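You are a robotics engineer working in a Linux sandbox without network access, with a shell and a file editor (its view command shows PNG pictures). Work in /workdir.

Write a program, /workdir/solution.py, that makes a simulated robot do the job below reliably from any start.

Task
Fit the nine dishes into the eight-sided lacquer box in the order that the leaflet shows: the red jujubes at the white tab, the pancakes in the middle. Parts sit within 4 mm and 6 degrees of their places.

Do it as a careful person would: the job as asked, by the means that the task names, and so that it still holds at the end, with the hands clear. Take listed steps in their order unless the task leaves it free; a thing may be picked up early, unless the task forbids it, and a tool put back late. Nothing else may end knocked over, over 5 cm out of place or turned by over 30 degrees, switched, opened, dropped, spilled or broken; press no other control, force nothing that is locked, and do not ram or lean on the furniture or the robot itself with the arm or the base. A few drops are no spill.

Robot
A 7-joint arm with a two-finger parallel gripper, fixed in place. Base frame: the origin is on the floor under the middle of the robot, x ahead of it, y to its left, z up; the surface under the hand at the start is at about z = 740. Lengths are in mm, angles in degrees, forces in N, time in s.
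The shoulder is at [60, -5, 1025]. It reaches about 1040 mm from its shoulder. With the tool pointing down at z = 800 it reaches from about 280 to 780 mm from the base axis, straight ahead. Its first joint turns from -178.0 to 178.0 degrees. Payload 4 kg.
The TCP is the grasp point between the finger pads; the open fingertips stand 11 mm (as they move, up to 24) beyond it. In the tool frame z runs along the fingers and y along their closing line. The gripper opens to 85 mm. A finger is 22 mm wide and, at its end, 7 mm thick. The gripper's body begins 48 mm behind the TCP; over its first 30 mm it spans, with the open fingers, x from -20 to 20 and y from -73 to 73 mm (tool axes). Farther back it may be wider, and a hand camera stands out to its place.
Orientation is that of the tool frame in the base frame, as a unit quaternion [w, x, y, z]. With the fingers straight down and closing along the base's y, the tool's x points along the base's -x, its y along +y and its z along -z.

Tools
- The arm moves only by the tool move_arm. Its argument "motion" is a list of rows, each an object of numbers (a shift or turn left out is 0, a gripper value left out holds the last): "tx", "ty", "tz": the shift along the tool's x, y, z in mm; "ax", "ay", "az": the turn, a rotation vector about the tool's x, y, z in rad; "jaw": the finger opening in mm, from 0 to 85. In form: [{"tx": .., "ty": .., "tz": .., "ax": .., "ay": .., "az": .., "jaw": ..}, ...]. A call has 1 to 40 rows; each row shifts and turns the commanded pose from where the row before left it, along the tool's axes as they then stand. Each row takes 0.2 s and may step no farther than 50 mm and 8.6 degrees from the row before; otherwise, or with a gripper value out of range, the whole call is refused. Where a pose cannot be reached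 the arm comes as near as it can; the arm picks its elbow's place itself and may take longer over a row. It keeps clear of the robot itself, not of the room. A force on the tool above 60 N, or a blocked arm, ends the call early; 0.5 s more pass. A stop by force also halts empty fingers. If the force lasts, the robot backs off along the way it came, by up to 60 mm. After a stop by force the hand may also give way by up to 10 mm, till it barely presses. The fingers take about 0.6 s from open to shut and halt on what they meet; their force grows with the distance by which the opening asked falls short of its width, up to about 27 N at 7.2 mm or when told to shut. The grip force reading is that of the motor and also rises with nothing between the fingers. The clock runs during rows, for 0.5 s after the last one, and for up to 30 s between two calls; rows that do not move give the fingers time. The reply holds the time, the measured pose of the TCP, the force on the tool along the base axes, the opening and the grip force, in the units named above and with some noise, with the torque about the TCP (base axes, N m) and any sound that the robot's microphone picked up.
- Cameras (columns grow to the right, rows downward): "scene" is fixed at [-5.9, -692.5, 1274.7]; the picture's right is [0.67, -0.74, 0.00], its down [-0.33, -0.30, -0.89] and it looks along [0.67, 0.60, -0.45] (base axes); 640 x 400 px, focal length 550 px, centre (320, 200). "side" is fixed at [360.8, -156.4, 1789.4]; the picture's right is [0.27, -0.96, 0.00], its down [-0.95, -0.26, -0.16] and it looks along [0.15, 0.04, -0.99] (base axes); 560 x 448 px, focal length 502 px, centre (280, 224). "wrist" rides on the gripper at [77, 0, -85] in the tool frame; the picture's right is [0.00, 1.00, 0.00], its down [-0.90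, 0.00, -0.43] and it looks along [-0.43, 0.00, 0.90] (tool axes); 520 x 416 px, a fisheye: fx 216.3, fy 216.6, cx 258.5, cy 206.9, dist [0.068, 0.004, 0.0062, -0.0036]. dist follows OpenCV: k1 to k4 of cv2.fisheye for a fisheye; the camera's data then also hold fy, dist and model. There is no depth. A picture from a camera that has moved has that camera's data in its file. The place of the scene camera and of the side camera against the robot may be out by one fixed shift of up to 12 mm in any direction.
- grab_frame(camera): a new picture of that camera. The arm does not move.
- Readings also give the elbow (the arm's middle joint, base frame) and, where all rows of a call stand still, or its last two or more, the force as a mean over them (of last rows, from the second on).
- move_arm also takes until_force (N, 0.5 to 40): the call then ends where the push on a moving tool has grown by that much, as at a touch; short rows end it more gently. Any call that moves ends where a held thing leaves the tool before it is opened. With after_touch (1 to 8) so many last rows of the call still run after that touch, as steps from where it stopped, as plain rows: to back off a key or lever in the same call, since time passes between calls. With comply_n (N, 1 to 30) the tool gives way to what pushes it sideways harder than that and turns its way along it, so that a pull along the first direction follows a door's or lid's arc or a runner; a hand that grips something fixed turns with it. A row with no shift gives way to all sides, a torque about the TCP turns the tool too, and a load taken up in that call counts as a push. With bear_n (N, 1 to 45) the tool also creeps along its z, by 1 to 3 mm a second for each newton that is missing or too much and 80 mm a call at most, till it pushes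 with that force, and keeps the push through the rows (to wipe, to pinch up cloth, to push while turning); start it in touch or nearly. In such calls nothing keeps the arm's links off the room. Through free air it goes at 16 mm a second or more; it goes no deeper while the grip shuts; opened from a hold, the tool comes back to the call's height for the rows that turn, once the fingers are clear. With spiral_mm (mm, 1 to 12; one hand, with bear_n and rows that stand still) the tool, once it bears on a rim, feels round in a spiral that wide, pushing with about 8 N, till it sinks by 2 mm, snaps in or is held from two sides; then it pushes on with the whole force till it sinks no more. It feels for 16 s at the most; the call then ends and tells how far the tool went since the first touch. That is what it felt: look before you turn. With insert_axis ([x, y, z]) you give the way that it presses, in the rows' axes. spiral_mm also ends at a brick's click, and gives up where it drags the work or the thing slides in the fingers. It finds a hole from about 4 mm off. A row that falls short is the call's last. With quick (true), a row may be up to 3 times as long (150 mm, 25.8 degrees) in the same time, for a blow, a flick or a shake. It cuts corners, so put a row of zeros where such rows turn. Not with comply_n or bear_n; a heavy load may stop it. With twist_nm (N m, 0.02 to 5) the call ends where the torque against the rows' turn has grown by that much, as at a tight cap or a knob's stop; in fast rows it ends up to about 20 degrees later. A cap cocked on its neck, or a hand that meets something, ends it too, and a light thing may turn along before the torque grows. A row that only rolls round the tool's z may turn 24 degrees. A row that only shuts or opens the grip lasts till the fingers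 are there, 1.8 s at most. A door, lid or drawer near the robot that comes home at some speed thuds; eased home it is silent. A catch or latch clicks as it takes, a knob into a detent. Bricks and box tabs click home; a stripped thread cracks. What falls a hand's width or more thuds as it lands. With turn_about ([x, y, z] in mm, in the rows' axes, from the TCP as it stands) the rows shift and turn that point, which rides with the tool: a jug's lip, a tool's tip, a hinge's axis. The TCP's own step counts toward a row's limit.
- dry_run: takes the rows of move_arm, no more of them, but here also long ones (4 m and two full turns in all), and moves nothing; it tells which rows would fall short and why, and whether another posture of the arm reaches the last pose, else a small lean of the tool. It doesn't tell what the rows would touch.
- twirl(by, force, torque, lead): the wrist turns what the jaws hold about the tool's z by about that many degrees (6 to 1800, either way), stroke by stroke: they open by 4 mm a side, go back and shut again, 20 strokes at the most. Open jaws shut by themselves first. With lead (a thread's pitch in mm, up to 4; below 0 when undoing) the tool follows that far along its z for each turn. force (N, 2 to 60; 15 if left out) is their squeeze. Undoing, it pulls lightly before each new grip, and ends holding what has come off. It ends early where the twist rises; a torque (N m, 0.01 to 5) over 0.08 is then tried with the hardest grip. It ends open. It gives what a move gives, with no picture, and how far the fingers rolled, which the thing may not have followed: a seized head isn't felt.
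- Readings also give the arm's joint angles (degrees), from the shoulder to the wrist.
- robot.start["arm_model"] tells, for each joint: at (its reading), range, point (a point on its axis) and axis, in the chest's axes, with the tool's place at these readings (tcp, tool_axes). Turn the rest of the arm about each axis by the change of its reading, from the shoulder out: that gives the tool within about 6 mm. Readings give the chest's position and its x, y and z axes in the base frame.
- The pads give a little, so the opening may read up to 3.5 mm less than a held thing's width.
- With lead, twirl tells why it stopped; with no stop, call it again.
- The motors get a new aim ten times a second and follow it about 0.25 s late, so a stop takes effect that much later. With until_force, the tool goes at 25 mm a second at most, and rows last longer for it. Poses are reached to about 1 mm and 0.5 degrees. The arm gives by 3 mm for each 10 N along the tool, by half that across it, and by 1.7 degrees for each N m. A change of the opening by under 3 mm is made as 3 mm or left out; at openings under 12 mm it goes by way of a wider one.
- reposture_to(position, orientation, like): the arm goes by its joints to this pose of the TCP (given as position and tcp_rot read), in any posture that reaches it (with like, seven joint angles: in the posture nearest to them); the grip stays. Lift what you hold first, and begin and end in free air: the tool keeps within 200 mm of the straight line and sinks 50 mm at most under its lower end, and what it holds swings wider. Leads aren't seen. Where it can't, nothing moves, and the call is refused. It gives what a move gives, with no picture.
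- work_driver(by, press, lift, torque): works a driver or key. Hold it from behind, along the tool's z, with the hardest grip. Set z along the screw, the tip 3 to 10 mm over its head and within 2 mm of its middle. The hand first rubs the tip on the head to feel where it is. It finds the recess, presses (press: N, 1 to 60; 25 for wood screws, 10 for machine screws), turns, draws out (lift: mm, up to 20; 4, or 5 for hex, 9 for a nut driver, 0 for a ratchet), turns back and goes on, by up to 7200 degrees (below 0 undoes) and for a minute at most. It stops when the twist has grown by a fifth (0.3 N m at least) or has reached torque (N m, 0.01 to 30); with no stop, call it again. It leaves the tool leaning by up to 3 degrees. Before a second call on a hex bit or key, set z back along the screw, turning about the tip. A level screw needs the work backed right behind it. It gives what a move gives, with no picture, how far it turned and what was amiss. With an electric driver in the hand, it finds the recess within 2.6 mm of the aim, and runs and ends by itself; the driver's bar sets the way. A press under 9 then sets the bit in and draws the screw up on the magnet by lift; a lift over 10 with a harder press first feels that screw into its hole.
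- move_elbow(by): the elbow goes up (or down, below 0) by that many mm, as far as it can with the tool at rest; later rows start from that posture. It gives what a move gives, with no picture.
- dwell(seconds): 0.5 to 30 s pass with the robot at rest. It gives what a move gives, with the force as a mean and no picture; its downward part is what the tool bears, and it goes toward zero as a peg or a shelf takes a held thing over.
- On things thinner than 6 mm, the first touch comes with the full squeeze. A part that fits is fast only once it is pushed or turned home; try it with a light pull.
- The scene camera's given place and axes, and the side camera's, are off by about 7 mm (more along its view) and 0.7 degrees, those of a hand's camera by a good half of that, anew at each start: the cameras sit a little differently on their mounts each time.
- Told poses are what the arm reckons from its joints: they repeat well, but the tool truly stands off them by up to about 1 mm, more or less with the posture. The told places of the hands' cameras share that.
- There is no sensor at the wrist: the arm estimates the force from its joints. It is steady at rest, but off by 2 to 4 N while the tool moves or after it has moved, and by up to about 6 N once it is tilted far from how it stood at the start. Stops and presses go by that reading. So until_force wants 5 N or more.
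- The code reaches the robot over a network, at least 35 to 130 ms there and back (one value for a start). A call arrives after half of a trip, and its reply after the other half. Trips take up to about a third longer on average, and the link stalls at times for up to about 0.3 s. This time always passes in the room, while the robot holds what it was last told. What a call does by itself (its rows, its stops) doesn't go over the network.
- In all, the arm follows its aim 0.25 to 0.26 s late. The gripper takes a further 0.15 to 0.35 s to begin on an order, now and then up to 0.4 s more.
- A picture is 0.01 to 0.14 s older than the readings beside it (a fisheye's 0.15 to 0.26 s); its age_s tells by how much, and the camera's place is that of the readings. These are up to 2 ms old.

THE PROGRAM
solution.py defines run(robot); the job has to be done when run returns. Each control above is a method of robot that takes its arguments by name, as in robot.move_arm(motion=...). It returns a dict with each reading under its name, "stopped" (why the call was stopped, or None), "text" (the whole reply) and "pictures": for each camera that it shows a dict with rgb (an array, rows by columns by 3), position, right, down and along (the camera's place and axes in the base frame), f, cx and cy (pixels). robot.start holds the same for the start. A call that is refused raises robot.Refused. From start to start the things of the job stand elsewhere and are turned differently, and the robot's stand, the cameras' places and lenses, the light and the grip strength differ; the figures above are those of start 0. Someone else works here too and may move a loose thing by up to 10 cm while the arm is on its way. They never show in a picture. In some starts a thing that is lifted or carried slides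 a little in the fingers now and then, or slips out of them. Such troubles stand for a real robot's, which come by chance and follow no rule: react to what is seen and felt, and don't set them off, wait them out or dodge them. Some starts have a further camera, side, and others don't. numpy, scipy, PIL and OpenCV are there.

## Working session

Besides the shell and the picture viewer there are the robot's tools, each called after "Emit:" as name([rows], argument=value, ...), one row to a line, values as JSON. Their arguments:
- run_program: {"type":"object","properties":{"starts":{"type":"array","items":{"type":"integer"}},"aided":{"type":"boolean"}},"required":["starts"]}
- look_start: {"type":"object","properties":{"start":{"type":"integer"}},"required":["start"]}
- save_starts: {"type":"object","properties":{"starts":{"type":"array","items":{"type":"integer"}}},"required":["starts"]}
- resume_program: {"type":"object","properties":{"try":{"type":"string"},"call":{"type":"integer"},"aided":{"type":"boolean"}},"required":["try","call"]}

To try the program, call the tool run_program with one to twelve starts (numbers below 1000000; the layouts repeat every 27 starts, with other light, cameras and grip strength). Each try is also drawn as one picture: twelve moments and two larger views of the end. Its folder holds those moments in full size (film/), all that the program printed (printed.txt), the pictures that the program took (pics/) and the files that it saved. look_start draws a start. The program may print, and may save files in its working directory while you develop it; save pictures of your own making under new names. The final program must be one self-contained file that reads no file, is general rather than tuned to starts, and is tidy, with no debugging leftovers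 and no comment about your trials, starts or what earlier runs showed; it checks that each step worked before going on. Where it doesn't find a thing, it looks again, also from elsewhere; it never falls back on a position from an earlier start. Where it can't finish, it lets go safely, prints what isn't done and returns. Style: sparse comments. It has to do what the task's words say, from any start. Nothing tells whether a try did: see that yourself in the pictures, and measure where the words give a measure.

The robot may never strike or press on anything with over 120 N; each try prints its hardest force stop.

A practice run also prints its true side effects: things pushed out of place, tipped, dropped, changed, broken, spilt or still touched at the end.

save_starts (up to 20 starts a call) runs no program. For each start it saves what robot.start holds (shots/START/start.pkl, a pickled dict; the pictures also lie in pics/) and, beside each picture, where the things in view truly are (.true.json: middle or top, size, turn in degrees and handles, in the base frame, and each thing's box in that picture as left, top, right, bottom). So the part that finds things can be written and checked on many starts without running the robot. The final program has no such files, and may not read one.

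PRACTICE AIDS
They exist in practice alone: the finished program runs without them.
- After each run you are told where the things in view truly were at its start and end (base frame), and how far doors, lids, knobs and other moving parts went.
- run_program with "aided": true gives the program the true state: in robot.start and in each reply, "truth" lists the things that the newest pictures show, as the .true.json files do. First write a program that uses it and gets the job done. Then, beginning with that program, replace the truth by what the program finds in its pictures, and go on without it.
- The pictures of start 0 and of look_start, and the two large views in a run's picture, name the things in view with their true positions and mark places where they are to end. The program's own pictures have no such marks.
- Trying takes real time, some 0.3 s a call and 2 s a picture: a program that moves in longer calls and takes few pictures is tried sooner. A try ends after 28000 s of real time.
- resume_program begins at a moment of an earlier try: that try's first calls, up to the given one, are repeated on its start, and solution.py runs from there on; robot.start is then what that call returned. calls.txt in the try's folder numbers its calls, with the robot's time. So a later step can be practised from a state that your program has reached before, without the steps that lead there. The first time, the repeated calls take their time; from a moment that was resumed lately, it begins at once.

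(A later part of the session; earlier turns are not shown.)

```bash
cd /workdir; cat build.sh debug.py res.py stop1.py inject.py mkres.py sm.sh; ls; ls runs
```

```text
#!/bin/bash
cd /workdir; if [ "$1" = final ]; then cat part1.py part2.py > solution.py; else cat part1.py part2.py debug.py $1 > solution.py; fi; python3 -c "import solution"


import pickle as _pk, time as _tm
np.set_printoptions(precision=1, suppress=True, linewidth=220)
_S = {'n': 0, 'job': None, 't': 0, 'truth': {}}
def _b(b): return 'None' if b is None else f"{b.pos} y{b.yaw:.1f} t{b.tilt:.1f}"
def _wrap(cls, fn, show):
    f = getattr(cls, fn)
    def g(self, *a, **k):
        r = f(self, *a, **k); show(self, r, *a, **k); return r
    setattr(cls, fn, g)
def _note(self, r, reply):
    _S['t'] = reply['time_s']; _S['reply'] = reply
    for t in reply.get('truth') or []: _S['truth'][t['name']] = t
_wrap(Arm, 'note', _note)
def _follow(self, r, path, speed, jaw=None, feel=False):
    e = np.r_[self.pos, self.attitude()] - path[-1]; R = _S['reply']
    print(f"   mv t{_S['t']:.0f} {np.array(path[-1])} err{e} F{np.array(R['wrist_force'])} w{R['width']} j{np.round(R['joint angles']).astype(int)[[2,3,6]]}", 'feel' * feel, (R['stopped'] or '')[:70], *[l for l in R['text'].split('\n') if 'sound' in l.lower()])
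_wrap(Arm, 'follow', _follow)
_wrap(Arm, 'jaws', lambda s, r, o: print('   jaws', round(o), s.opening, _S['reply']['grasp_force']))
def _look(self, v):
    _S['n'] += 1; v.n = _S['n']; j = _S['job']; print('   look', _S['n'])
    _pk.dump(dict(cam=v.picture, pos=v.tool_pos, rot=v.tool_rot, opening=v.opening, mount=(self.mount.offset.copy(), self.mount.bleed), truth=dict(_S['truth']),
                  box=j.box and (j.box.pos, j.box.rot), dishes={k: (d.pos, d.rot) for k, d in j.dishes.items()}, seated=set(j.seated), colours=dict(j.colours)), open(f"v_{_S['n']:03d}.pkl", 'wb'))
_wrap(Arm, 'look', _look)
_wrap(Job, '__init__', lambda s, r, robot: _S.update(job=s))
_wrap(Job, 'prepare', lambda s, r: print('PREP', s.arm.mount.offset[:3], np.degrees(s.arm.mount.offset[3:]).round(2).tolist(), round(s.arm.mount.bleed, 2), 'box', _b(s.box), 'wood', s.wood.astype(float).round(2).tolist()))
_wrap(Job, 'identify', lambda s, r, v: print('IDENT', [x.n for x in v], *[f"\n      {k} {_b(s.dishes[k])} {s.colours[k].astype(float).round(2).tolist()}" for k in FOODS if k in r]))
_wrap(Job, 'sight', lambda s, r, n: print('SIGHT', n, r, _b(s.dishes[n])))
_wrap(Job, 'plan_grasp', lambda s, r, n: print('  plan', n, r.pos, attitude(r.pos, r.rot), 'tw', round(twist(r.pos, r.rot)), 'open', round(r.opening)))
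_wrap(Job, 'see_hold', lambda s, r, n, v: print('HOLD', n, r, s.grip.pos, round(float(np.degrees(np.arcsin(s.grip.rot[0, 2]))), 1), 'at', _b(s.held())))
_wrap(Job, 'track_box', lambda s, r, v, o: print('BOX', r, _b(s.box)))
_wrap(Job, 'lies_right', lambda s, r, n, v: print('LIES', n, r))
_wrap(Job, 'can_seat', lambda s, r, n: print('CAN', n, r))
_wrap(Job, 'free_spot', lambda s, r, n: print('SPOT', n, _b(r)))
_wrap(Job, 'inspect', lambda s, r: print('INSPECT', len(s.seated)))
_fit, _seek, _fd, _cal, _tab, _fc = fit, seek, find_dishes, calibrate, face_tab, food_colour
def fit(*a, **k):
    r = _fit(*a, **k)
    if not _S.get('q'): print(f'     fit {r:.2f}', _b(a[1][0]))
    return r
def seek(*a):
    q = _S.get('q'); _S['q'] = 1; r = _seek(*a); _S['q'] = q
    if not q: print(f'     seek {r[0]:.2f} d', a[1].local(r[1].pos), f'{wrap(r[1].yaw - a[1].yaw):.1f} tilt {r[1].tilt:.1f}')
    return r
def find_dishes(*a, **k):
    _S['q'] = 1; t = _tm.time(); r = _fd(*a, **k); _S['q'] = 0
    print('  found', round(_tm.time() - t), 's', [(round(float(s), 2), 'WD'[d.shape is DRUM], *d.pos.round().astype(int).tolist()) for s, d in r]); return r
def _finder(f, tag):
    def g(views, last, *a):
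        _S['q'] = 1; t = _tm.time(); sc, r = f(views, last, *a); _S['q'] = 0
        n = [k for k, d in _S['job'].dishes.items() if d is last][0]; T = _S['truth'].get(n + ' dish')
        print(tag, n, views[0].n, round(_tm.time() - t), 's', f"{sc:.2f} {r.centre} y{r.yaw:.0f} t{r.tilt:.0f}", 'true', T and (T['centre'], T['yaw'], T['tilt'])); return sc, r
    return g
find_fallen, find_toppled = _finder(find_fallen, 'FALLEN'), _finder(find_toppled, 'TOPPLED')
def calibrate(*a):
    r = _cal(*a); print('  cal', round(r, 2)); return r
def food_colour(*a):
    r = _fc(*a)
    if not _S.get('q'): print('     col', None if r is None else r.astype(float).round(2).tolist())
    return r
_run = run
def run(robot):
    import traceback
    try: _run(robot)
    except Exception: print('CRASH', traceback.format_exc())
    T = _S['truth']
    if T:
        if _S['job'].box is not None:
            _S['job'].arm.look_at(_S['job'].box.top, 150); _S['job'].arm.slide(UP)
        t = T['eight-sided lacquer box']; R = spin(t['yaw']); c = np.array(t['centre']) + R @ [0, 8, 0]; E = []
        for k, n in enumerate(FOODS):
            d = T[n + ' dish']; Q = R @ spin(45 * k); p = c + Q @ [0, -59 * (k < 8), 15 if k < 8 else 22]
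            E.append((np.linalg.norm(d['centre'] - p), abs(wrap(d['yaw'] - t['yaw'] - 45 * k, 360 if k < 8 else 45)), d['tilt']))
        E = np.array(E); print('RESULT', 'OK' if E[:, 0].max() < 3.5 and E[:, 1:].max() < 5 else 'FAIL', E.max(0), E[:, 0])
    print('END', _S['t'], _S['n']); print(' ' * 1700, '.')

def _prep(self):
    import base64
    st = _pk.loads(base64.b64decode("gASVV2EBAAAAAAB9lCiMBW1vdW50lIwWbnVtcHkuX2NvcmUubXVsdGlhcnJheZSMDF9yZWNvbnN0cnVjdJSTlIwFbnVtcHmUjAduZGFycmF5lJOUSwCFlEMBYpSHlFKUKEsBSwaFlGgFjAVkdHlwZZSTlIwCZjiUiYiHlFKUKEsDjAE8lE5OTkr/////Sv////9LAHSUYolDMLASjlZQSAVA9fkvZroG7D//D/nDDj4VwB/bAm5AO3E/CBVWqujdZr9bMYvw0sJwv5R0lGJoAowGc2NhbGFylJOUaA6MAmY4lImIh5RSlChLA2gSTk5OSv////9K/////0sAdJRiQwg3jshXvobaP5SGlFKUhpSMA2JveJRoBGgHSwCFlGgJh5RSlChLAUsDhZRoEYlDGDAgkTqw0YJAWEoCc7/BS0AAAAAAACCHQJR0lGJoBGgHSwCFlGgJh5RSlChLAUsDSwOGlGgRiUNIgKzc8z+upL9umtSKUPnvPwAAAAAAAAAAbprUilD577+ArNzzP66kvwAAAAAAAACAAAAAAAAAAIAAAAAAAAAAAAAAAAAAAPA/lHSUYoaUjAZkaXNoZXOUfZQojAZqdWp1YmWUaARoB0sAhZRoCYeUUpQoSwFLA4WUaBGJQxi3BYCsE/aAQN68TWpf9UxAAAAAAACAh0CUdJRiaARoB0sAhZRoCYeUUpQoSwFLA0sDhpRoEYlDSICs3PM/rqS/bprUilD57z8AAAAAAAAAAG6a1IpQ+e+/gKzc8z+upL8AAAAAAAAAAAAAAAAAAAAAAAAAAAAAAAAAAAAAAADwP5R0lGKGlIwIY2hlc3RudXSUaARoB0sAhZRoCYeUUpQoSwFLA4WUaBGJQxjRLA33yHOBQKhhyE9dWS5AAAAAAACAh0CUdJRiaARoB0sAhZRoCYeUUpQoSwFLA0sDhpRoEYlDSJuJL57qseU/nBfw0N2F5z8AAAAAAAAAAJwX8NDdhee/m4kvnuqx5T8AAAAAAAAAAAAAAAAAAAAAAAAAAAAAAAAAAAAAAADwP5R0lGKGlIwMc2VzYW1lIHN3ZWV0lGgEaAdLAIWUaAmHlFKUKEsBSwOFlGgRiUMYCGkcO3a+gkCg0/XgloAPwAAAAAAAgIdAlHSUYmgEaAdLAIWUaAmHlFKUKEsBSwNLA4aUaBGJQ0humtSKUPnvP6Cs3PM/rqQ/AAAAAAAAAACgrNzzP66kv26a1IpQ+e8/AAAAAAAAAAAAAAAAAAAAAAAAAAAAAAAAAAAAAAAA8D+UdJRihpSMCHBpbmUgbnV0lGgEaAdLAIWUaAmHlFKUKEsBSwOFlGgRiUMYTyOCvGYUhECIUQzrLI0nQAAAAAAAgIdAlHSUYmgEaAdLAIWUaAmHlFKUKEsBSwNLA4aUaBGJQ0ieF/DQ3YXnP5qJL57qseW/AAAAAAAAAACaiS+e6rHlP54X8NDdhec/AAAAAAAAAAAAAAAAAAAAAAAAAAAAAAAAAAAAAAAA8D+UdJRihpSMCmdpbmtnbyBudXSUaARoB0sAhZRoCYeUUpQoSwFLA4WUaBGJQxhy1FTmyZCEQNcthGwUEmRAJk3QYngWiUCUdJRiaARoB0sAhZRoCYeUUpQoSwFLA0sDhpRoEYlDSEJFbTwhve6/SQZWJ0DD0T9/7EdM5uePP9ls+lqJRNG/TtrSAFNb7b+fRDSWHLnSv0EpraCCILG/UmU+sBFB0r9Qo4j/kJjuP5R0lGKGlIwJcGVyc2ltbW9ulGgEaAdLAIWUaAmHlFKUKEsBSwOFlGgRiUMYKikOmkGTf0Cblr0ehUdzwF1Kh0twRYdAlHSUYmgEaAdLAIWUaAmHlFKUKEsBSwNLA4aUaBGJQ0jj0OxNe0+9v44Dm2wcyu8/AQg021YKYb8mUT92IMrvv3xKPY9dT72/nAc/17Q3Tz8aexGJUTVHP74Yjt9m0mE/mDzdgvr/7z+UdJRihpSMBndhbG51dJRoBGgHSwCFlGgJh5RSlChLAUsDhZ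RoEYlDGIMbBsntxIRAJFqHFFqwcsCaHzvVwEKHQJR0lGJoBGgHSwCFlGgJh5RSlChLAUsDSwOGlGgRiUNIYnmmNCHh0z/O5lB9wWruP4Fymjd3FGa/9cLbZMJq7r/qOegVN+HTP8V5Iqu+U10/JdfBFvPLZD+FEHyS1m5gP2sE0QX1/+8/lHSUYoaUjAlyaWNlIHB1ZmaUaARoB0sAhZRoCYeUUpQoSwFLA4WUaBGJQxj2naCO6aKAQIRiPv7on3ZAtdOYnGc7h0CUdJRiaARoB0sAhZRoCYeUUpQoSwFLA0sDhpRoEYlDSJ1PeVqyzcY/vj3E0+N8778yEoZ9h5hvv8HqVBy0fO8/Ty07wnbMxj/vXcKnP4GBPw0aumq2on+/FgISvCLIdb+HAl/Lo//vP5R0lGKGlIwHcGFuY2FrZZRoBGgHSwCFlGgJh5RSlChLAUsDhZRoEYlDGL4WSItXHoJA3IWrwSdia8CPEtrA5z6HQJR0lGJoBGgHSwCFlGgJh5RSlChLAUsDSwOGlGgRiUNI6XnuReFM7z+pn95f0J3Kv4kGjs0LaG2/i/X2EKacyj8k/JIOs0zvP8aWu+8FO4G/oFff2BqMdT/Zz4TIlqZ+P797ekOo/+8/lHSUYoaUdYwGc2VhdGVklI+UKGhMaDBoWmg+kIwHY29sb3Vyc5R9lChoMGgEaAdLAIWUaAmHlFKUKEsBSwOFlGgOjAJmNJSJiIeUUpQoSwNoEk5OTkr/////Sv////9LAHSUYolDDJZKh0AojX4/AMJDPJR0lGJoPmgEaAdLAIWUaAmHlFKUKEsBSwOFlGi4iUMMBNCsQMCI7D0IWk0/lHSUYmhMaARoB0sAhZRoCYeUUpQoSwFLA4WUaLiJQwxwB45AAPJyPIBUcr2UdJRiaFpoBGgHSwCFlGgJh5RSlChLAUsDhZRouIlDDBJ7rEAAq/08QJ4HPpR0lGJoaGgEaAdLAIWUaAmHlFKUKEsBSwOFlGi4iUMMcmemQHBp1b78o00/lHSUYmh2aARoB0sAhZRoCYeUUpQoSwFLA4WUaLiJQwz8S6BAXNcCPxipLz+UdJRiaIRoBGgHSwCFlGgJh5RSlChLAUsDhZRouIlDDO97j0Ag6rc+CLKmPpR0lGJokmgEaAdLAIWUaAmHlFKUKEsBSwOFlGi4iUMMkgKhQChkwj4wjHW+lHSUYmigaARoB0sAhZRoCYeUUpQoSwFLA4WUaLiJQwzMBrJAAIj7ugAACLiUdJRidYwCb3aUXZQoKH2UKIwIcG9zaXRpb26UaARoB0sAhZRoCYeUUpQoSwFLA4WUaA6MAmY4lImIh5RSlChLA2gSTk5OSv////9K/////0sAdJRiiUMYMzMzMzNfgkCamZmZmRlQQGZmZmZmQo9AlHSUYowFcmlnaHSUaARoB0sAhZRoCYeUUpQoSwFLA4WUaPaJQxjmP6Tfvg7iP7N78rBQa+o/LUMc6+I2Kr+UdJRijARkb3dulGgEaAdLAIWUaAmHlFKUKEsBSwOFlGj2iUMYJ6CJsOHp5z9jf9k9eVjgvzMzMzMzM9s/lHSUYowFYWxvbmeUaARoB0sAhZRoCYeUUpQoSwFLA4WUaPaJQxjEQq1p3nHWP0GC4seYu86/utqK/WX37L+UdJRijAFmlEdAawmZmZmZmowCY3iUR0BwKAAAAAAAjAJjeZRHQGnczMzMzM2MAmZ5lEdAaxMzMzMzM4wEZGlzdJRoBGgHSwCFlGgJh5RSlChLAUsEhZRo9olDIJzEILByaLE//Knx0k1icD8TYcPTK2V5P5LLf0i/fW2/lHSUYowFbW9kZWyUjAdmaXNoZXlllIwFYWdlX3OURz/Jul41P3zujANyZ2KUQnS4AAD/2P/gABBKRklGAAEBAAABAAEAAP/bAEMAAwICAgICAwICAgMDAwMEBgQEBAQECAYGBQYJCAoKCQgJCQoMDwwKCw4LCQkNEQ0ODxAQERAKDBITEhATDxAQEP/bAEMBAwMDBAMECAQECBALCQsQEBAQEBAQEBAQEBAQEBAQEBAQEBAQEBAQEBAQEBAQEBAQEBAQEBAQEBAQEBAQEBAQEP/AABEIAaACCAMBIgACEQEDEQH/xAAfAAABBQEBAQEBAQAAAAAAAAAAAQIDBAUGBwgJCgv/xAC1EAACAQMDAgQDBQUEBAAAAX0BAgMABBEFEiExQQYTUWEHInEUMoGRoQgjQrHBFVLR8CQzYnKCCQoWFxgZGiUmJygpKjQ1Njc4OTpDREVGR0hJSlNUVVZXWFlaY2RlZmdoaWpzdHV2d3h5eoOEhYaHiImKkpOUlZaXmJmaoqOkpaanqKmqsrO0tba3uLm6wsPExcbHyMnK0tPU1dbX2Nna4eLj5OXm5+jp6vHy8/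T19vf4+fr/xAAfAQADAQEBAQEBAQEBAAAAAAAAAQIDBAUGBwgJCgv/xAC1EQACAQIEBAMEBwUEBAABAncAAQIDEQQFITEGEkFRB2FxEyIygQgUQpGhscEJIzNS8BVictEKFiQ04SXxFxgZGiYnKCkqNTY3ODk6Q0RFRkdISUpTVFVWV1hZWmNkZWZnaGlqc3R1dnd4eXqCg4SFhoeIiYqSk5SVlpeYmZqio6Slpqeoqaqys7S1tre4ubrCw8TFxsfIycrS09TV1tfY2dri4+Tl5ufo6ery8/T19vf4+fr/2gAMAwEAAhEDEQA/APyqPWjFL2ozQAZxRnB4NJ1oHSgAz+FFFFAB0o570Hn3o+lABR07UHHUV7T+zv8As8638X9diubu3kg0WBg0spXAkGeg9q0pUpVpcsSKlSNKPNIp/A79nLxj8Y9QjmtLZoNKjkXzZ3GNy55xX6ffCr4QeEvhL4dttP0jT4Y5YkCvMFAdz3yau+A/BegfD/w/b6VpFpHBBAgUADBYjvXQJKbhjcXBxGvQV9TgsFDDK/U+axmMliHboTt/pB+03HEa9Ae9UpZ5b2XZGPkU8UktxJfy+XGuIhx0rStYI4FXgcV6N7Hn7kljp6ph5PyrTEiIuWwAO1Vg4VTJIcCsu51CW8l8m3zj1qbXGXL3U2lbyIOTU9jYLCPPuTlv5VFaWkVqnmzH5upJ9ahuL2e8k8i34UdapCJr69eZ/ItRnPGRTIrWKzUzznL46Uqtb6bFkkNIRWfLdvcNkknJ4piJ7i9MhJzgdhUUUNxeSbVBwanstLkuXDMMLWwVhsFwmM0myrDLOxhskDOctTrrUAAVB4qhcXkjnC5JNEUB+/MeeuKQ0GZbgkn7tSoD92IU5IZJ2wi7Vq0Gt7JeeXpDQQ2iRqZbhvwqG4vS37mAcdKiZ7i9fAB21p22mrGoeTGaWwFC306SVt0oyK1ILeKBemKJ7iK3QgEZrJudSllOyI/lTWpLNK4vY4s4xms2e5uLhSqjANQxRySyANnJrZtrRI1DS4wKq9gSMeLSZ5zlgT9a04tMhth8+M1YuNRt7cbUxmsme7ubpjt4X2qbtjSJdQ1CCFdkQy3tWDdTXM+QVwDWiluS25hn61K6QxL8xHrzTBowG0aSdcuMA1z3iPwra3FnNEyZ3qQc12d1qMcS4VwRWHqVy1xGwXGDnHNZzjzIuDseU/DD4iah8DPH8Y5Om3ThXHYAmvsDVr6z1e1s/EelfvLS+QPx/Cx7V8heOvC39pWsxCBplGUJHINegfsw/GBoQfhv4vYDPywtJ2PbrXjYmjyPmR6VKfMj2i7jMkO5R09ulYOr2rTQEhM13Gq2UllMIGhwGGVYdCOxrKutPZ7cnGa5k7mmx8Q/tR+CHie38W2sfMR8ufHp614NbyCSMH2r7/8Aip4JtvEWg3um3ceVmjIHsccV8B3enzaJrF3o92rK9tKyc+ma9fLK9vcZsveR0Fgi6noE9mseZLVWZmJ/hNR/DGZT4baHP+pnkTHpzVXR7pLS+TzpGWCU7Jcd1rMm8La7pOqXEfhzWpYI7qQyrCyZHNdmfZfPMYU8RRV5/C/0OzCVlBOMtjqPE/ieTQ5beKPTpbvz22/u+1dX8OvgbF458R2/izW7ErEwUKHHNbPwx+EGs6sLO98QH7TMWBA2cV9m/C74YLo1qFu4EcZBVcfdripRpZEvc96v36R/4JGIxPtPdWx33wm0mHw54ettGsbUQ28SgKAODXo24gDjFZelWcVvEqqAMDgYrbgh38GvHqTlUk5zd2zgGxtubG3FWfJyMDtU0VmBhsH3zVlYgvTmsXNIdjnr/TY5TkpzXyn+1v8AsVeFPjv4anutH0+Cy8RQgvFcIgUyN7mvsmaBSMgc1Vks1zyvJp3U1ZhFuDvE/m3+MfwS8dfBDxNL4a8Z6Y8Lqf3cwU7JB7GuA4zX9CP7UX7LXg79oLwZc6VqtjFHqaRk2t0FG5WxxzX4a/HP4G+MvgV4yuvC3inT5Y0SQi3uCuFlXtz61yVKfJqtj1KFdVFZ7nnFFFFZHQH40UtJ9aAClycYHek7ZFFAC9KM8cUlHNABmijvRQAUpoFJmgA5ooo70AH86KO9LQAcDvRwD1pBXrnwG+BOrfFXWI7m5ieHR4HBllI4fHYVpSpSrSUI7kVKkaUeaWxP+z/8ANZ+LWtxXN3DJBo0DhpZSuPM9hX6XfD/AMHaH4E0KHStJtI7e3t0CjCgEkd6x/APg7RvCGiwaRpFqlvbQKAdoxu9zXUCU3UnlpxEnU+tfU4PBxw0fM+YxmMliJeRoLdPdSF5DiJfWp0uZdRlFvACI144rKlmM7i0th8o6mtuyWLToBn72Pzrv6HCnqaMcUdnGAMZ96fHIoHmzEAAZxWcLvcxmm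Py9hUD3Ml5JtjyEHehIbZbuLuW9k8qHO3OK0bS3hsE3yY3Y5NVYBDYx+ZJgHGRVZrmXUZflOIxVCLMtxJqEvlR5CZ6ipZLiDTovLj+aQjr71BNdRWMfkwY3nqaqQwy3Mm5+SaEA8ebdPuYtk1q2Om+WRJKeKLeCG1TzJCMjoKr3mqF/ljyB2p3CxqzahHbpsiAqiLiS5kx1z3qpBDNdN7VsW1qsKgYGTStYdxILdI1ywyxqZIA37yU7VFLK8NuvmSnp2rGu9XlunMUOdlKw7mncakkQ8m2A+tNs7Sa6bfJnB9aq6fbIB5kxHrzVu41eK1i2owAHTFJ6bDWpqRLb2y444qrea2ijy4juaubl1W7upcISFNTRKI8NIfm96gqxf2y3PzyNU0duoxkqKzZNVigUZYVm3HiB5W2RMeeOKdwsdK15b2vAYZFVW1W5um2R8LWLbxSXLCSZzj0Na9t9ngx0Ap3JsX47Xcu6Q5JFTeVHCm8sAKqyarbICoIJrJvdVZgVDcHpS5iuUtX+pxRkiNhkVhXWpTSscP+tQXFxyd3JqOG2lnfODg1SaIaYwySSHPJqzBYyygE5FaVrp0MQBYcmpJJoLZTg4xScr7DSsY97osJRmYA8d68a8faFcaNqsHiTR5TFcWrbiFOM4Ne03WqpIpiTJrk9d0ZtSVtycNkYxXPVhzLU6KU+Vntvwm+J1p8U/AtsDKp1fTkCMueWArr7ZhNbtG4IYccivi/wF4iv/gv4/t9UUn+zp5gsq9gCa+3477Tde0y38Q6Tta2vFDgr0UnqK8SpB05HoJ3Rx2t6QJon3Ju4NfCv7T/AIJbw/4ni8R2kG23u/lkwON9fo+mlJcx4bnNePfHT4Cv8RPDN1plkoFwTvhY9mq6NT2U1IuMrPU/OywtZ9SeOC0iaSVyAFUZOa+h/ht8K7rUWtrrWrX/AEvYqjjgCul+G37PNz4VmWzu7Npb0HDysvAPtX094I8CQ6ZBGtxApfuStelPOq8IunQdk9ypNIzvh18Pl0SxjVo0kHXO3pXrumWcMUYVFxxUWnWEVsNiDj0rZt7XIyq14zd9zJvmFiiw3Q8VtWka7Q1VIoMDgYNaNquFyRzWc3oCLSjinBMelNjzjmpMiuZnTBK1xrBQKYygenFPzxmq08wQcnmnFNkVGkV7oq5I7CvCP2nf2XfBv7Q/g250rVbKJNTSMm1ugo3K2OOa9ukZmyc96ha429661DSxzqbi7o/nL+OnwL8ZfAjxldeFvFNhKiJIwt7gqdsq5459a83r+gb9qD9nDwV+0R4OudK1ezhj1REY2t0FG9W7c1+Hfxu+Cvi34H+Mrnwr4ns3QI7fZ5iPllTPBFcVWk6evQ9bD4hVVZ7nnvrR1PFApTwcisTpE/CiiigAooH0ooABxRSnk8migBKPej2xR2oACPagAmg9aU8fWgBDS8ZpBWp4a8Oan4p1i30bSbd5p52AwozgZ5NNJydkJtRV2dL8Jvhbq/xR8RJplipW1iYG4l/ur6V+ivww8CaX4F0G28O6RHthhUb2x95u9cl8FvhTpHw78PwWljagXkyA3Eh+8W7ivWUIs4hEh/ePwK+owGEWHjd/Ez5vHYqVeVl8KNMzk4tbc8Z+Y1M90IwLSD7x6ms0Siyi2ggyv+lX9MtjGPPnOWPPNekmeYzZ0+OO0j3yEbyO9Ti581i7kbV6VjXF+N2M8CprIyXZBzhB6U7iSNLdJeNtXhO/vV+JobKPccDiq/mQ2sW7jpVHfNqMmRkIDQimW/Mm1GXGSEH8qsXF2lnEIIMFzUT3MdmnkQqN+OtMtLV5n82Q5+tMViWzt5Ll98hyTz9K2RLb2UfbcKzZr6Gzj8uPBbuazjcT3TjJPNAGlPfSXL5DHBqeysZJmBYHB7mm6dY5IL9a3oBFCnPAp3sG5NbQRwoFVRUF9qUNmpCnL1SvtY8vMducmsoRy3Um+Qk560kBLJcXGoyYbIBPAq0kENpHvkwCOahe4t7KM4Iz6VQe4lvmKliF7U2wRYuNULHy4WOM9qfYaZd6ncpDHG8kjkBVUZJNbXg34f6x4qvUttLtSy/xyMMKo9Sa+lfAvww0LwZbpN5S3N/j5p2XO0/7PpXl4zHww+i1Z6eEwU62r0RwPgP4DB0S/wDFWY0Iytsp+Y/U9q5v41/DH/hEoV1vQY5GsH+V16mNv8K+lMfjXIfFTXfD2jeDtQXXpIyJ4WSKEn5pHxxgfWvEjmNVVfaSenY9iWBpunyRWp8UyyyzZaVwqdTk4xUIvXdfJ0iPzHPHmn7q/wCNWG0p70PeanILa1TLbS2AB7mvIfil+0h4f8Ip/wAI54DtxqmrP8i+SNwU/hXdVzCdV8lBfMww+WKPvVT2O107xM2DFfK3OSrrV6fS/GBTMdpHKB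12sQa+T9KuP2u76I+JdOjmMc7b0tiOQPpXZ6N+0r+0d4HUL4z+Gk97CnBdITwPwrNPG01dO51SweGnvE9ski8RQS/6TpN2oA67c/ypIb1b2QxF2jdequMH9a4vw7+394HkmS18YeELzTmzh2MZwK9O0r46fs8eP4A9p4gsopZOiTYVgaazDEU3+8gYyyuk17kiokCKd0mGIqwuoW8KDkDFXLnRvC2oRtL4e1+FlbkeVOGrkNW0fXNPLNDPHcKOzDBP411U81pS0locNTKqsfh1N6fWyflhwc+lVFN1dnc4+U1zMPie0sW2atZyQMOrAZWtqPxVo0kIezv4nOOgbkV2wxFOp8LOKeHqU/iRr21jEh3OozS3XkIhAQZxxWENcmmfGcAmrqzNcDBPXvWr1Mo6HAfELR01e3ZdmD1BA716H+yl8VkhM/wy8SXJyrf6Kz/pWVqdgsiEEA15L4s07UPCusweK9HZ4p7aQOSvcA1wYmlzK520Z391n6MaZA4naORduD+ldBFpUUo5Vee+K8v/AGfPiRZ/E3wlF< truncated 579220 characters >H9FmvJZRLGwISN+oJ9DSq1FRi5t6IzpUZqSUNb9DmfiBrqZTQrN8InMhHf2riM44xUlzcSXU8lxKcvIxY0zB4z3r81x+LljK7qP5H2mGoqhTUUJzzyKzNbvDDD5KHl/ftWmxVVLsRgDNcfqV21zdtJn5RwPpXGkbNmXql15KhAOXPP0pLRvMUVT1M+bKXH8NSadcAEITzQxI1kHHAq1Ys0N0kgqvAQxwMc1taZpN3eMHtLV5ghy20ZxRCMpu0Vccmoq7NMbpPucDGcmgLEq5dtz/pUjLIGKSgqy8EEdKjYEdOMVp8JO4O7Mf4R6YqJm54/OnNwM469ajfPPpQmSdz4d1oXOj/Yg/wC/B2n1208p517tI4HFcZpOotp18sq8hvlau8tIXQNdyKSmN24civtsoxMcRRtJ6o+dx9L2NS62ZBqqW6GMysqovJzXD65qpv7hkjOIk4XHerPiPXX1S6aOIlYkJA96paXpE+pTAICqDqxFedmmYKbdOnsdmCwjilKW5W0/TJtSnWKFTt7tjpXdadpsGmwCOFADjlu5qSw0+20+ERQqAe57k1YbgcjpXy9SpzvQ9uEOUiZiPT6Vl6hptneKfOhUn1HBrSkJxVeQHJznFZlnI33hRxlrV9w/umsmCXWdAufOsbie0kU9Y2IFd4zAZ4qtNBBOhEqKw9xVJuLuiWlJWZ0Hgj9pPxN4fKW3iCL7fbrgF/4sV7z4T+M3gXxhGn2bUEtbhhzG5wc18mXnhu3my1u+wnt61i3GkalYP50W9SvR4yQRXfRzGrT0lqjhq5fTqarRn6C29zDcLmMpMp6Mh7VpW8lzCu63lyP7pr4V8IfGXxz4PlUR37XMC9Y5TzivevBP7UPhfWTHa+Iozp85wC5+7mvVo5hSq6PRnlVsBVp6rVHu41CKRgtzHsb1rRtrmWKPMR3rXM6Xr2h65bpc6ZqFvdI3ICuM1rW5ZMGFyvs1d6aktDz3Frc2YtSDnYcxtV1W8zAkUH3ArKiuIh/x9xYP94VdhUnD2soI9KtEs0kRlXKbXX071PFsQ745TE3pVaGXaQbiNlb1FWTEtyOAGHYjrWkdTN6Ghb6jKpEcyMyn+IVoJaxXMfmQyANWRCJrdRtXzF/unrVlLtGOAGhfP51Vr7CvYW/vH0m0mur/AAYIVLMzdABXwX8afH8/j3xrc3cMrCztiYrdQeMDqRX0B+1D8WJNF0QeCtMuFa6vRmZ0blUr5DAPrk9Sa8HNcVd+xj8z3srw1l7aXyGylnUJIgI9e9VzbfKXjcZzwverWOcGmsg+9jkV4l7ns2Kg3I2HGGHXNQarem2sJHQ/MwwK0WyRsdNwJzyOap6nYRXMSiNvlz909qGtAv3PP2VizOTySSarS3EqA4kYdutbesWItMsprmJ5OtQhtkM1ywlDM5ODzXReHtSawv4rgfcYgN9K5Sds8g1pabK7w4PVask9pR0lQSIeCARS596w/CWom808RO2Xi4/CtzHoOKku9y1peqXmi6jb6rp8zRT27h1Zetfa3gPx94euPBcPii8vVLyp+/LH5i4HSvh49eea3fDWvXllKuny3Mn2VjkJu+UGvbynHTpS9g5WjI8vMsHGtH2qXvI9t8c/GbUPEt3Po9nvtNPyVCg4Lj3rza4tHhnEsROxzyR2qxqNqt5ELm3P7xeaTSr1ZMQXSAkcYNfU4jDwq0/Zs8KhUdKXMjs/AEOk6EH1GWNWlAyZH5Yn0r1r4f2LXE83iLUP+Pm64jU/wR9gK8Ms5Lm0eM3MLC3ZsoxHBr2DwV4lWcpG7cAACvkasXhU6XV/kfQ05qrHnR6pD9S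c1aZo4ommmYKiKWJPYCqllPHLGCDXkX7Ufxksvhj4EuLWGX/iY6ihihVTyMjrXE3ZGiV2fHH7X/xQXx98RpdOs5Q9lpJMSEc5bvXg31qa7up766lvLly8s7mR2J6k81DXM3d3OlKysFFFFIYe+aXqetBGOtJQAV6T8IfGZ0O6k0ySTb55zGff0rzapLeeS2nS4iba8bBlNdOExEsLVVSJlWpKtBxZ9i+HtTjunDXJ5PPPet7V7xIrTEZ5fAGPevFvA3jGPWNLSTfieIYkHoa61fEMkwEMx3KTwfSvvsPmKq0tHqz5qrhXGZqjS5Li4Pn5jeM5INcZ4w1mTULoaer5htuODwTXY6trkWlaJJMX8yeZdiEnkZ715exMjNI5JZjkk14OdY+Sh9XW73PUy/DJy9r06DOlOHsKMZ6Hp60EbVLMelfLHsmbrd2Ibfy1I3PxXKT/ACrnPJrS1S6+03TEEbVOBWZcglNw7VaVkZ3uym8IdORS2dkDJkLThIG4zWpp6Dy92Kl7FLViLBtO5fpivdfh7pA0bwulxJGBJON5JHPNeRaFY/2rrdrYqMh5Bn6V7/qIS1sYbGEYCoF4r6rhzCpuVWR4ubVnpBHlviu2a31R5l4Sf5h6ZrELZPJxXoni/RDc6B9uRSZLc7sgdq83JJHUj2rzc5w31fEu2z1OzA1vaUVfdEN3ewWMJmuH2r6mq9nqVvqEbSW75A60zWNLj1SDyZHK4OQQaj03TIdNh8qIls9Se5rytTrZaPPI4ras/Edxb6RNYrcyKx4AJzkVi5yeRwaEEfmru4GefpXVh8RLDtuJjVoxrJKRf0nSZNQkDOdsYOSx712trbQWkSxQKAAKNO0/R0s4XbUxFvXhRipr2ztrOPzl1eIjGRuNclWpKpI6acVBBkfjUN3L5EDzH+EZrFuvFUMGUjXewOMjpWTe+I7q7RosBVbrSVJ9QdRdCz/wklwWIMS04a88n3ohWCrg8HrUyOAc84p8olJm0uoq/LJjNSCeNxwayUcE4zwatRsoABNS0VctkknAPApC+Rhhkd81Grj1xTvl7sKVhplS60ezuhzGFPqBWVc+GXX5onVh2FdDuHXcMDtSbwOhBpJAZ2hv4t8PSrcaRrk1qRztDkj8q9j8FftC+L9HEdt4mgi1CAcF04YCvLd69N1AkQDlq6KWJq0vhZz1cPSrfEj6Rf8Aab8PxgbdLncY5U9q9b+HXirTfHOhRa1YqbcuSPLLcg18J+bHjmuj8LfEDxD4QkD6Jqk8Cg58vOUP1Fejh8znz/vdjz8RlkOT91ufoDbJcqMyqsietXIYYZcGFijelfL/AIL/AGtp7AJB4q04TIeDLF/hXunhT43/AAz8TrGYdXht52A+RztIr3KOJp1vgZ41XC1aXxI9Bgt3jA+0Rbh/eUVh+PPEWmeDvDt3r+oOgjgjOzPBLdq37TU4JITNZXUU8OM5Dg8V8cftQfFQ+K9ePhbSpiLKxOJdp4d/SpxeIWGpuXUeFw/1iooHkPi3xLeeL/EN3r1653TuSi5+6ueBWSuOd3T1poGeo6VU1mC4m0+SO0YiUjjFfIzk5vme59ZGKhFRRcXB5BB+lGOmR1Fcv4Ri123uJo9SDCL+Hcc811P5VKLHRwSXEsdvCpaSRgqgdyTX2l4D/Z08JDwNp39vaDHPeTRCSWQjnJ5r54/Z78Ev4y+IdkJIN9pYt58vpx0Fffi6jDZxLDFgLGNoQ9hXvZThlKLqTVzws1xLjJU4Ox+eH7XXwk0r4fajZXnh60eCyugQwJyA1fLckMruyehr9O/2uPC9r41+Fd5dQQAXenfvl4549K/N1LVGbJXDdD9a48zw6o1fdVkzqy2u6tL3nqjGg0uWeQKzYGcE10sekw29l5cQ5Azn1psVukbBiK1InVoueOMV5buj0o2K/ha9+waiqu2EkO016FnoVzg15WxaOcsh6NkGvRNDvhfafHIDkgbWq2KJe74PFOBI6E5HIo49xTgMYwRikm07opq+jO08O6qJ7dUc8jg5qzqVlJA32y3B98Vx+j3ZtrsKSdr/AM677Tr1byD7PJjOMV91lmIWMoK+6PlsdR+rVXbZmnZeJ21Hw5/YU0KMY23xyEfMp9K1fCerTWcqBnOQcGuKlgl0+63x8JWtBdr8t1GcY+8AaxzLBRrQ5o/Ei8FXdOVnsz6L0bxVaWulSajeTBIYIy8jE9gK/PT9pj4rt8UPH9xNaTl9OsWMUGDwfU16P8cfjXPpGgN4T0W4AuLtds3PKrXy0SWJZjknkmvj6rs+U9+nHqHekxRRWJqHaijrRQAClwKTnpil59KAEozijrRQB3vwa8SaNoXi2GDxI23S7s+XO2Pu+hr6X174S3sdp/wlHhDfqGjyL5oI5ZV9a+K6+nvgl+1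G3hX4fah4E1iN7i8uIvIs5T0VT2rsw2LnQ2Zz1qCqamDrN897ceUc7IvlAPrWeRjoOlOkcyytM5+ZyWJ9zSZ9egrnrVZVpucjohBU48qGcDPrVHVrv7Patg4Z+BV8jHzdRXL65c+ddGMfdj4qFqymZzHPze/NR9Rg9DTzgZyKaNxOOorQzKFzA8DCROUPX2rT06YNb8HpSbVcFHGQRRBarbg7AeemTT5LhzWPTfg3oiXmpXGqzr8luMIccZr0a7Zrm72A8A8VkfDe3l0XQIYfKWUXI3upGGGfQ11Nlp9rLdgxylSTnZJwfzr9Byyh9Xw0Ytas+SxmK5q0nLYr6nEn9lvasMiVSCK8Pvrd7K8lt5FwUYgD2r3TW0dLgxOhAUV5b490p4J49UjU+XL8jH0NcWf4T2lBVVujtyvEJT5b6M5Injr+lITj7vrSE5/nTJZFjRnbooJNfFHvijGeetNII61jW3iaC4vBapCcMcBq2uvf8aadwLcOuLplqzSWizsOhY9B6Vhz69c6jcF3Yqp6KDwK0GjDqVbGDxXN3UL2V2Vx8pOQaFZag29jcifIzk1OoB5rOtJ9ygVfQ5xzx7UXFYmXGc4qZMHnHSoVGTwamjP5UiixGAeo49asxp7VXQ9vWrMR4AqSkSoiin+Up9fekXkcDNSDIGCKQxpiHGOlJ5S9zUhyx+lHTtQBH5KBuDTvLXAJpxFIcjpkZoCwhiXacAetR4GQBUjHk9elQ5wc9M0CGzcIfSsaTXbixuQ0crAA9jg1a1K8ESEZ5rnY45NRulgQHLHmtadSVN80WRJJ6Hrfhj4s+MbGxKaV4gu443UoULkjFY8s8txLJczymSWVizsTySao2dolpAsEa42jFWQPlIq6+JniGnMUKcaeqQ7djvSlsc1We+tIphA86Bz0BNTgcZHQ981zmo4E5zn6UFuuKaR0q94fhtbjXLOO+LfZhKrSkD+EHmrpwdSSiupE5ckXJn2L+yt4GXw94PbWNRQxXWpN5gJHIXtXtlxaB1+Vw49T1rhfCHxB8A3elWdhpusQx+VEqKrkDoK6xtStFhMsdzHImM7lcYxX2VCn7GmoLofIV5+1qOcupleJtHXVtFvdKlQMs8LoQfcV+XXjLRZPDXjHVNEkXHkXDgDHbPFfon45+OHh7wuj2luwurxuAi8gfU18G/HKaa/8bSeIpYlT+0BvwvQGuLNqEpUvaW2O7Kp8tRx7nEysI0yfwqsuonlFJIpl1K0owveq8ahTwOtfM2ufQ37FgNu+YjrXSeDr7yrl7Nm4cZH1rml7DFWrOY2lzHOhwVbJpsFoem4yRxxTtpPfiorSdbm3SdTw6g1OVxnBrM1E5BBU4IOa7DSLk+TFexnd/C49DXIDng1ueFrtEvDYzf6u4HGezV6+T4v6vX5Xszz8xw/tqV+qO4dY7+33A5Irj/FHiKHwXp015eSBcqRGp/iNb63qaOZGu32xxAsSfQV83fFzx8fGWttFZSN9gtzhAe59a+jzPGRw9Lm+09jxsFh3VqW6HIa7rF1r+qT6nduS8zEgeg9Kz6KK+FlJybkz6VJJWQd6O9GKOKQw980Ude9FABR7UUuOgoASjFB9MUCgAPFOSR43EkbFWU5BHY03OaKAPT/CXiNNWtltZ5P9JjGDn+L3royoIx0rxawv7jTLpLq2bayHP1FeqeH9eg1y0Eq8SJw6+hpFJlvUbgWdo0p9OPrXGtK0jM7kHJOTXVaro3iDXSINJ06WeND8zAcZrk9Vs9Q0Sb7Jqlo8Eg7MMVURSE3A9qeoG71qPStO1XWrgQabEjn/AGj1qzf6fqmiy+TqllJAexYcH8atNXsRZ7jcVf0iwk1HUYLSMZMjjP0rLW5XqK9H+Cy6TJrk9zrFq00MaYXa2CrHuK7MLTdSrGNrmFafLBs73TJbnS0SOVMxxgKK6/TrqyubOSaQKzYzyOat2/g6PVLV7vSL2CdU5aBjtkA+nesHVIksGWGA4YnDLX6Bh60Ze4vuZ8zXpPdotWsd7e723rLEufkkH8jWd4n0zTtY8M3dlHE8M0YLrvGRkehrpLSMWukGQjDOKks7eOOyJlUEOMnIrprUFUpuHRo4oLkmpwdmj5dZSpMbDlTg0NGrqyOMgjBrd8a2kVr4huvsyYhkcleOPwrDHQnBr8yxFJ0Ksqb6H21KftIKRmWnh+xs7o3KBi3UZPArTLAHNMLevSmNJjvWFiyQuMccVR1WBbmHcMb15FTFyeKAmeOuaqwrmHZzMjbWHIrbtpNwyKy9Ts3tnFxGPlY847U6zuwCF3c0gTN5QM5/rUq9RlvwqpBKHXOeasoOcikMtoQKspyABVWPBOKsx/WpLLKc9KlGOgz071BHnOOlWACfwqbjQY7ZpRj16UY6UvA7deKBhkY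ANMcc4p5AHIqJ2x1PvQA1jjkmqN5dJFklqZfagIgQrc1zl/qLyZG7NUlchuwmoXrTyEKcknAroPDumC0g+0Tf62Tk+wrI0TTHnIvZx8vVQe9dAJGTpnAqmJeZoqRnrT8ZzVKK5Bxk9Ksq+Rwc1BRw2u+Gtan1Uz2pLRs4IbOCK7m0jeG1jSRsuqgE5qQH04xTs5waEMaevXBrf8LWoWUzTx8SgqhIrHsbc3V7Dbg8O4Br0rX9Phs7a1azh2rAoGR3r1cojF4hORwZjKSpWRlJ5io8MTMkkJ3KQccVtx+JvEDaUyWur3SYGGUSHkVj3BEc0V2Puyja1S2B+zXbQOMpJyPoa+yirvU+alsFz5mpWAumJaWM/Mx5NcH8ULVrvQ4LtQC1s2D64r0WBDZ3z2x/1Uo4rnfFmlCewvLIrwyEis8ZS9rRlDyNMNP2dRSPBWB4JGBSgY5A4p0kbRuY3GNhIOaM46EZr4KSs7H1ad1ceo9Oaf24zzUQkVRkkUokBJOeKgo7fwdfefaNas2WiPH0rox715z4b1FbDVI8nCyfKa9HzlcjGD0rNlrYPTqKFmaCRZY2w0ZDZpPpXFeOPGS6Qj6bZHNy45P90GhScXdDaTVmX/i78V7PWLCLQ9FMiXCfLcyg8HjkV4x35pzyNJI0jkszEkk9zTa3xGJqYmXNUZz0aEKEeWAvApBRRXObB07UtJxQcdKADPaiiigAP1o4pcUlABnHeiijFAC596PWjA4ozzQAHPetDQ9ZuNGvUuI2JjJHmJ/eFZxJNHHXNAH2r8N9Y8Oa34ft5dHdANg8xR1De9c18aPD+j6hBHGIMytzuxyK8A+GnxEv/h9r0N+m6azLDz4CeGHrX1DNNonxQ0hPEOhSrkp80QPKH0pJ8ruafHGx4R4VsJfD2vQK5zGW4f2r2rW/D+l+KNGe1u4FZmTKN3BxXAavpNzp2pRZh6P0Ir0vRXLwKG7LRNptNDpxaTTPmnWdEutEvZYHQtEjkBgK6nwkbnTLRbgxvGZDuBIxuFanibbFr12ZIhLCZORjtX2B8NfCXwt+Lfwpgkg0FRcWcYhmaMDfG3rxXq4ar7CSqI86vDnTifPHhfxpJbyiS4YgDoQcGtWO/tNb1kXK3JcnAwTXU/EL9m288N2R1Hwtem5jJP7h/vivHjpfiDw3fj+07Ke2YcgsCAfxr6TDZnCbXMeTVwzV7HtFyVcQWCHI4zg1T8ZeJNJ8L6NI13OqyMhCIDznFeXv8TLnRi0rHzptuEBPSvOtf17VPEl617qc7OxOQueFrfH59To0+WlrJ/gZ4bK51Jpz2DU/EE+r3u+dsICdn51C0o5wazJEaNsg9KtxksAT3r4mdSVaTlJ6n0SiqcUkPLs3ANJtLcHvT1Q556VIq47Z/Clog3GJFk1MkYzTlwOQPancgHFTcdiKeBJoTE44NczLDJY3Jhk6dj7V1igZ5qhrOnC7g8yMfvE549KQFOyuhgAk1swOGGcVyttMyNtIII4IroLCcHBPQ0MEa0YPTrVlB0Peq8Rzjb0qxGpHI5rNs0SLEeepPNWF4HFQxjjFTLnGe1K4x23I60h/Wn84wMc0jY7dqVxjHJA5rMv7xYgQCM1au7oRIeelcrqV/vY84q4q5EnYhvrzeSQ2eaj0jTn1S7GV/dpyxxVOKOXULpbaHJLHt2Fd3pmmxafbJDGOcfMfU1bdtCUr6skFskSCOJcKowBUbRMO1XcA0woDk1NymjOIwdw4NSRzvHweRU8kI61C0eBRuLYtRzh8ZIqYNkcms4KRyCc1It00akMDxQ0NMtpqS2d/DhvmUg5Fe3RGDVNCSYAOXiHfocV85yM803mse/Fdv4J8fXGguLK/BmtH4wTytdeCxHsqkW+jOfFUvaQaR1aQma0ms2GHhJIzQvzWsdzg7ojtb6VOLuznv0vLOVWhnGDg1JFD5V3JaP8AcmyVzX39O01zRPkp3i7MtXCi8s0uI/vx9x1qG+t1v7JbgDLY2tipNJcRySWMg5GQPpVm2i8meSzfGyTla05b7kc1tj5q8VWR0zXrq3ZcKWLrn0NVtJ0fUdcnEOn27OoPzPjgV6p41+Hr6z4kju5ZVhs1X982eT7Cus0Tw1Y6XoobSrcJA2cNjlsd818JmFD2FaXa59Tg63tacbHllz8ONNtLRZLu8kkmxllBwBXJzaRLLqaaZo8LSMxxj0r0/wAVz7S0KsAzcVF4O063tNRheKIvIzAu2Oa81Lqzub6Is6V+zZ4k1DTE1H+00hnwHVCOCadNpWq6KRp2rw7LiIYb/a9xX0npdwx02DCEbUA5rwv9o7xdpeiQwC1mjfU2yuwHkD3rLmuzZwsrnmnjLxhBoVuYICHupBhVB+7715BeXdxfXD3V1KXkc5JNLd3lxf3D3N1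IXkc5JJqEfoKZm2Jjij3pfbNJQIM0UUZoAKOO1LyOtJ7UAFFAooAOTRR70d6ADn0oFKTSDmgAoox6UUAFKOlJ05ooAK634ffEXWfAWpi4sZma2kIE0JPBHqK5M4xSUbgnY+rdN8S6J46WG/sHRpCAzIeoP0rr7OzaCB/lx8pr468NeJdR8L6nHqWnysuxhuTPDD0r6o+H3xN0LxvarBFII71UHmRHg571k4tM6IzTPN9Wnjk1C5SXr5jZJ+te4/sheNpPBuv6nDP5klhLGHdV5VT64rxn4ieH7rStaluolPkTnep9DV74Q6/daRqOoFpCIJIh5h9ADXoRasmcNRbo/QceKvhz4kRrrULkWkhJYM52j8e1fMH7UHxn8HzhfCXg63tL2WFdkt2qDA+hryH4h/FfU/EZOl6ZK0FnH8uVOC1edrC2SzMWJ5JJ61LqW2JjS7ldlkmcyS5LHk0OgHQVZKjjFRuuCR19Kxbbd2bpW2M+4Q9cdKksiGTb3Wnypkc1XjIhm6YycUJ2Y3qaAwenanDmmgDGRzUijuaogXAHXrSgGkI79RT8g8YoHYXgcU3tz3oPtTl680rhY53WtPa3mF3AMKx+Ye9OsLgHHrW7PEkytHIvDe1YD2zWc5jIPByPpSbBI6OzlJxnvWnEAR0rAsJdwBOa3ICCBjpUNmiLcSkDHFTAdc85pkYBx1zUygGpuUkJjHbiobmXy485xU7EAYxzmsvVHIiJ56UbgzF1S+JJCufwrnJ52ll2J8zE4AFWNUusZTPJrQ8G6UtzK19OoKpwue5rbZGO7sbHhvRBYQLcTrmeQZOeoFbgWnAfhTwB3BNRe5okMwccdqb3FSkDpyPXFBVRxxQMiZeKhaPPUH0q1juKQoGB4ouKxRaM5xkVWuMjCL1NaTx7QxI6VnNmWUtx6UOWgKOoyODcR6VI0BqzHH69PWpdgZdvektBtXE0vV7nSHUqxMeeVNel2+rWesWMN/Zygyx43rnkV5dLb8YHanWV1c6ZN5ltKRn7w7Gvay3Np4R8s9YnmY3ARxC5o6M9bnIjlh1CPo4Aareqzi3sTqgx+5XdmsHwzr+natp0lveTeXIgyEHJP0q14kupJvCN4LJCkapgluWIr7D6zCrQdWm+h8y6cqdZUprqeea74vvdVkdjKVUngZr1zwRPBfeBbeI4LBSpI9a+fsArk5r3z4Y6c8PhKDf0lJYCvz3F1ZTfNJ6n2mFpRhpFHmvjjQ7uC9S5AYwh8E46V6f8HvBtjqTxTy7ccZJ7Va1fQIrqNxLGCh5ORXj/AIx+NDeCI59B8KzZuRlGdTwlcam3odUoKOp9I/Gv4v8Agb4ReEpLDTnt77V7hCkcSEMUbHevz58Q6/qXibVZ9X1SdpJpnLcnhQT0FQ6pq2o61eSX+qXktxPIxZndievpVP8ACrSsYylzAKOKU4xSfSmSFH40YoPFAB0PNLxSUe1AC+uKDx1pKDyeaADvRS/yooA//9mUdZWyAAAAAAAAAGgEaAdLAIWUaAmHlFKUKEsBSwOFlGocAwAAiUMYZmZmZmamf0AAAAAAAJh0QGZmZmZmBo5AlHSUYmgEaAdLAIWUaAmHlFKUKEsBSwNLA4aUahwDAACJQ0gPyMd8nbvpP3OI3leBBeM/Jo+CFQfdVD8/iGX1eAXjPw/Ix3ydu+m/kW4BfOmuZD+RbgF86a5kPyaPghUH3VS/y/+Gnff/77+UdJRiR0BVTMzMzMzNdJRldS4="))
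    m = self.arm.mount; m.offset, m.bleed = st['mount']; self.box = Body(BOX, *st['box']); self.seated = set(st['seated']); self.colours = st['colours']
    self.dishes = {k: Body(DRUM if k == 'pancake' else WEDGE, *p) for k, p in st['dishes'].items()}
    for c, *a in st['ov']:
        c['rgb'] = cv2.imdecode(np.frombuffer(c['rgb'], np.uint8), 1); self.overview.append(View(c, *a, m))
    self.wood = WOOD
    if "ginkgo nut" in FOODS: self.fallen.add("ginkgo nut"); self.urgent.append("ginkgo nut")
Job.prepare = _prep

_h = Job.handle
def _handle(self, name):
    n = len(self.seated); _h(self, name)
    if len(self.seated) > n: raise RuntimeError('enough')
Job.handle = _handle

_run2 = run
def run(robot):
    rng = np.random.default_rng(int(abs(robot.start['position'][0]) * 1000 + robot.start['pictures']['wrist']['rgb'].sum()) % 2 ** 31)
    class Proxy:
        start, Refused, grab_frame = robot.start, robot.Refused, robot.grab_frame
        drops = 0
        def grab_frame(self, **k): return robot.grab_frame(**k)
        def move_arm(self, motion, **k):
            job = _S['job']
            if job.grip and self.drops < 9 and 'jaw' not in motion[0]:
                moving = [i for i, r in enumerate(motion) if 'tz' in r]
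                p = 0.02 if 'until_force' not in k else 0.03
                hit = [i for i in moving if rng.random() < p]
                if hit and job.held().pos[2] > 765:
                    i = max(hit[0] - 2, 0); self.drops += 1
                    rows = [dict(r) for r in motion[:i + 4]]; rows[i]['jaw'] = job.arm.opening + 8
                    r = robot.move_arm(motion=rows, **k)
                    r = robot.move_arm(motion=[{'jaw': 0.0}, {'tx': 0.0}])
                    print('INJECT', np.array(r['position']) - [*job.box.pos[:2], 0], r['width'])
                    r['stopped'] = 'injected: the held thing left the tool'
                    return r
            return robot.move_arm(motion=motion, **k)
    _run2(Proxy())
# usage: mkres.py rundir viewno name  -> res.py ; prints the call to resume from
import sys,pickle,zlib,base64,numpy as np
d,n,name=sys.argv[1],int(sys.argv[2]),sys.argv[3]
def ld(k): return pickle.load(open(f'{d}/v_{k:03d}.pkl','rb'))
r=ld(n); ov=[]
import cv2
for k in range(1,11):
    q=ld(k); c=dict(q['cam']); c['rgb']=cv2.imencode('.jpg',c['rgb'],[1,92])[1].tobytes(); ov.append((c,q['pos'],q['rot'],q['opening']))
st={k:r[k] for k in ('mount','box','dishes','seated','colours')}; st['ov']=ov
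blob=base64.b64encode(pickle.dumps(st)).decode()
open('res.py','w').write(f'''
def _prep(self):
    import base64
    st = _pk.loads(base64.b64decode("{blob}"))
    m = self.arm.mount; m.offset, m.bleed = st['mount']; self.box = Body(BOX, *st['box']); self.seated = set(st['seated']); self.colours = st['colours']
    self.dishes = {{k: Body(DRUM if k == 'pancake' else WEDGE, *p) for k, p in st['dishes'].items()}}
    for c, *a in st['ov']:
        c['rgb'] = cv2.imdecode(np.frombuffer(c['rgb'], np.uint8), 1); self.overview.append(View(c, *a, m))
    self.wood = WOOD
    if "{name}" in FOODS: self.fallen.add("{name}"); self.urgent.append("{name}")
Job.prepare = _prep
''')
g=[l.split()[0] for l in open(d+'/calls.txt') if 'grab_frame' in l]
print('resume at call',g[n-1])
#!/bin/bash
# summary of runs
for d in "$@"; do echo "== $d"; grep -E "^(TOPPLED|FALLEN|INJECT|SPOT|INSPECT|SIGHT .* False|LIES .* False|HOLD .* False|BOX False|[a-z ]+:|Stopped|CRASH|RESULT|END|Not in|All nine)|row.*left the tool|sound|blocked|above 60" $d/printed.txt | cut -c1-${W:-170} | head -${N:-40}; done
aided1.py
build.sh
debug.py
dev.py
dims.py
dims2.py
dims3.py
dv.py
geo.py
inject.py
mkres.py
mont.py
mounts.pkl
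o1.txt
o2.txt
part1.py
part1_v1.py
part2.py
part2_v1.py
pics
res.py
runs
shots
sm.sh
solution.py
start0
stop1.py
t1.py
t10.py
t11.py
t2.py
t3.py
t4.py
t5.py
t6.py
t7.py
t8.py
t9.py
v
x1.py
003_start21
004_start27
005_start25
006_start10
006_start11
006_start19
006_start20
006_start21
006_start22
006_start24
006_start8
007_start11
007_start20
008_start35
009_start35
010_start0
010_start13
010_start2
010_start21
011_start10
011_start11
011_start14
011_start20
011_start22
011_start24
012_start11
013_start10
013_start20
013_start5
013_start7
```

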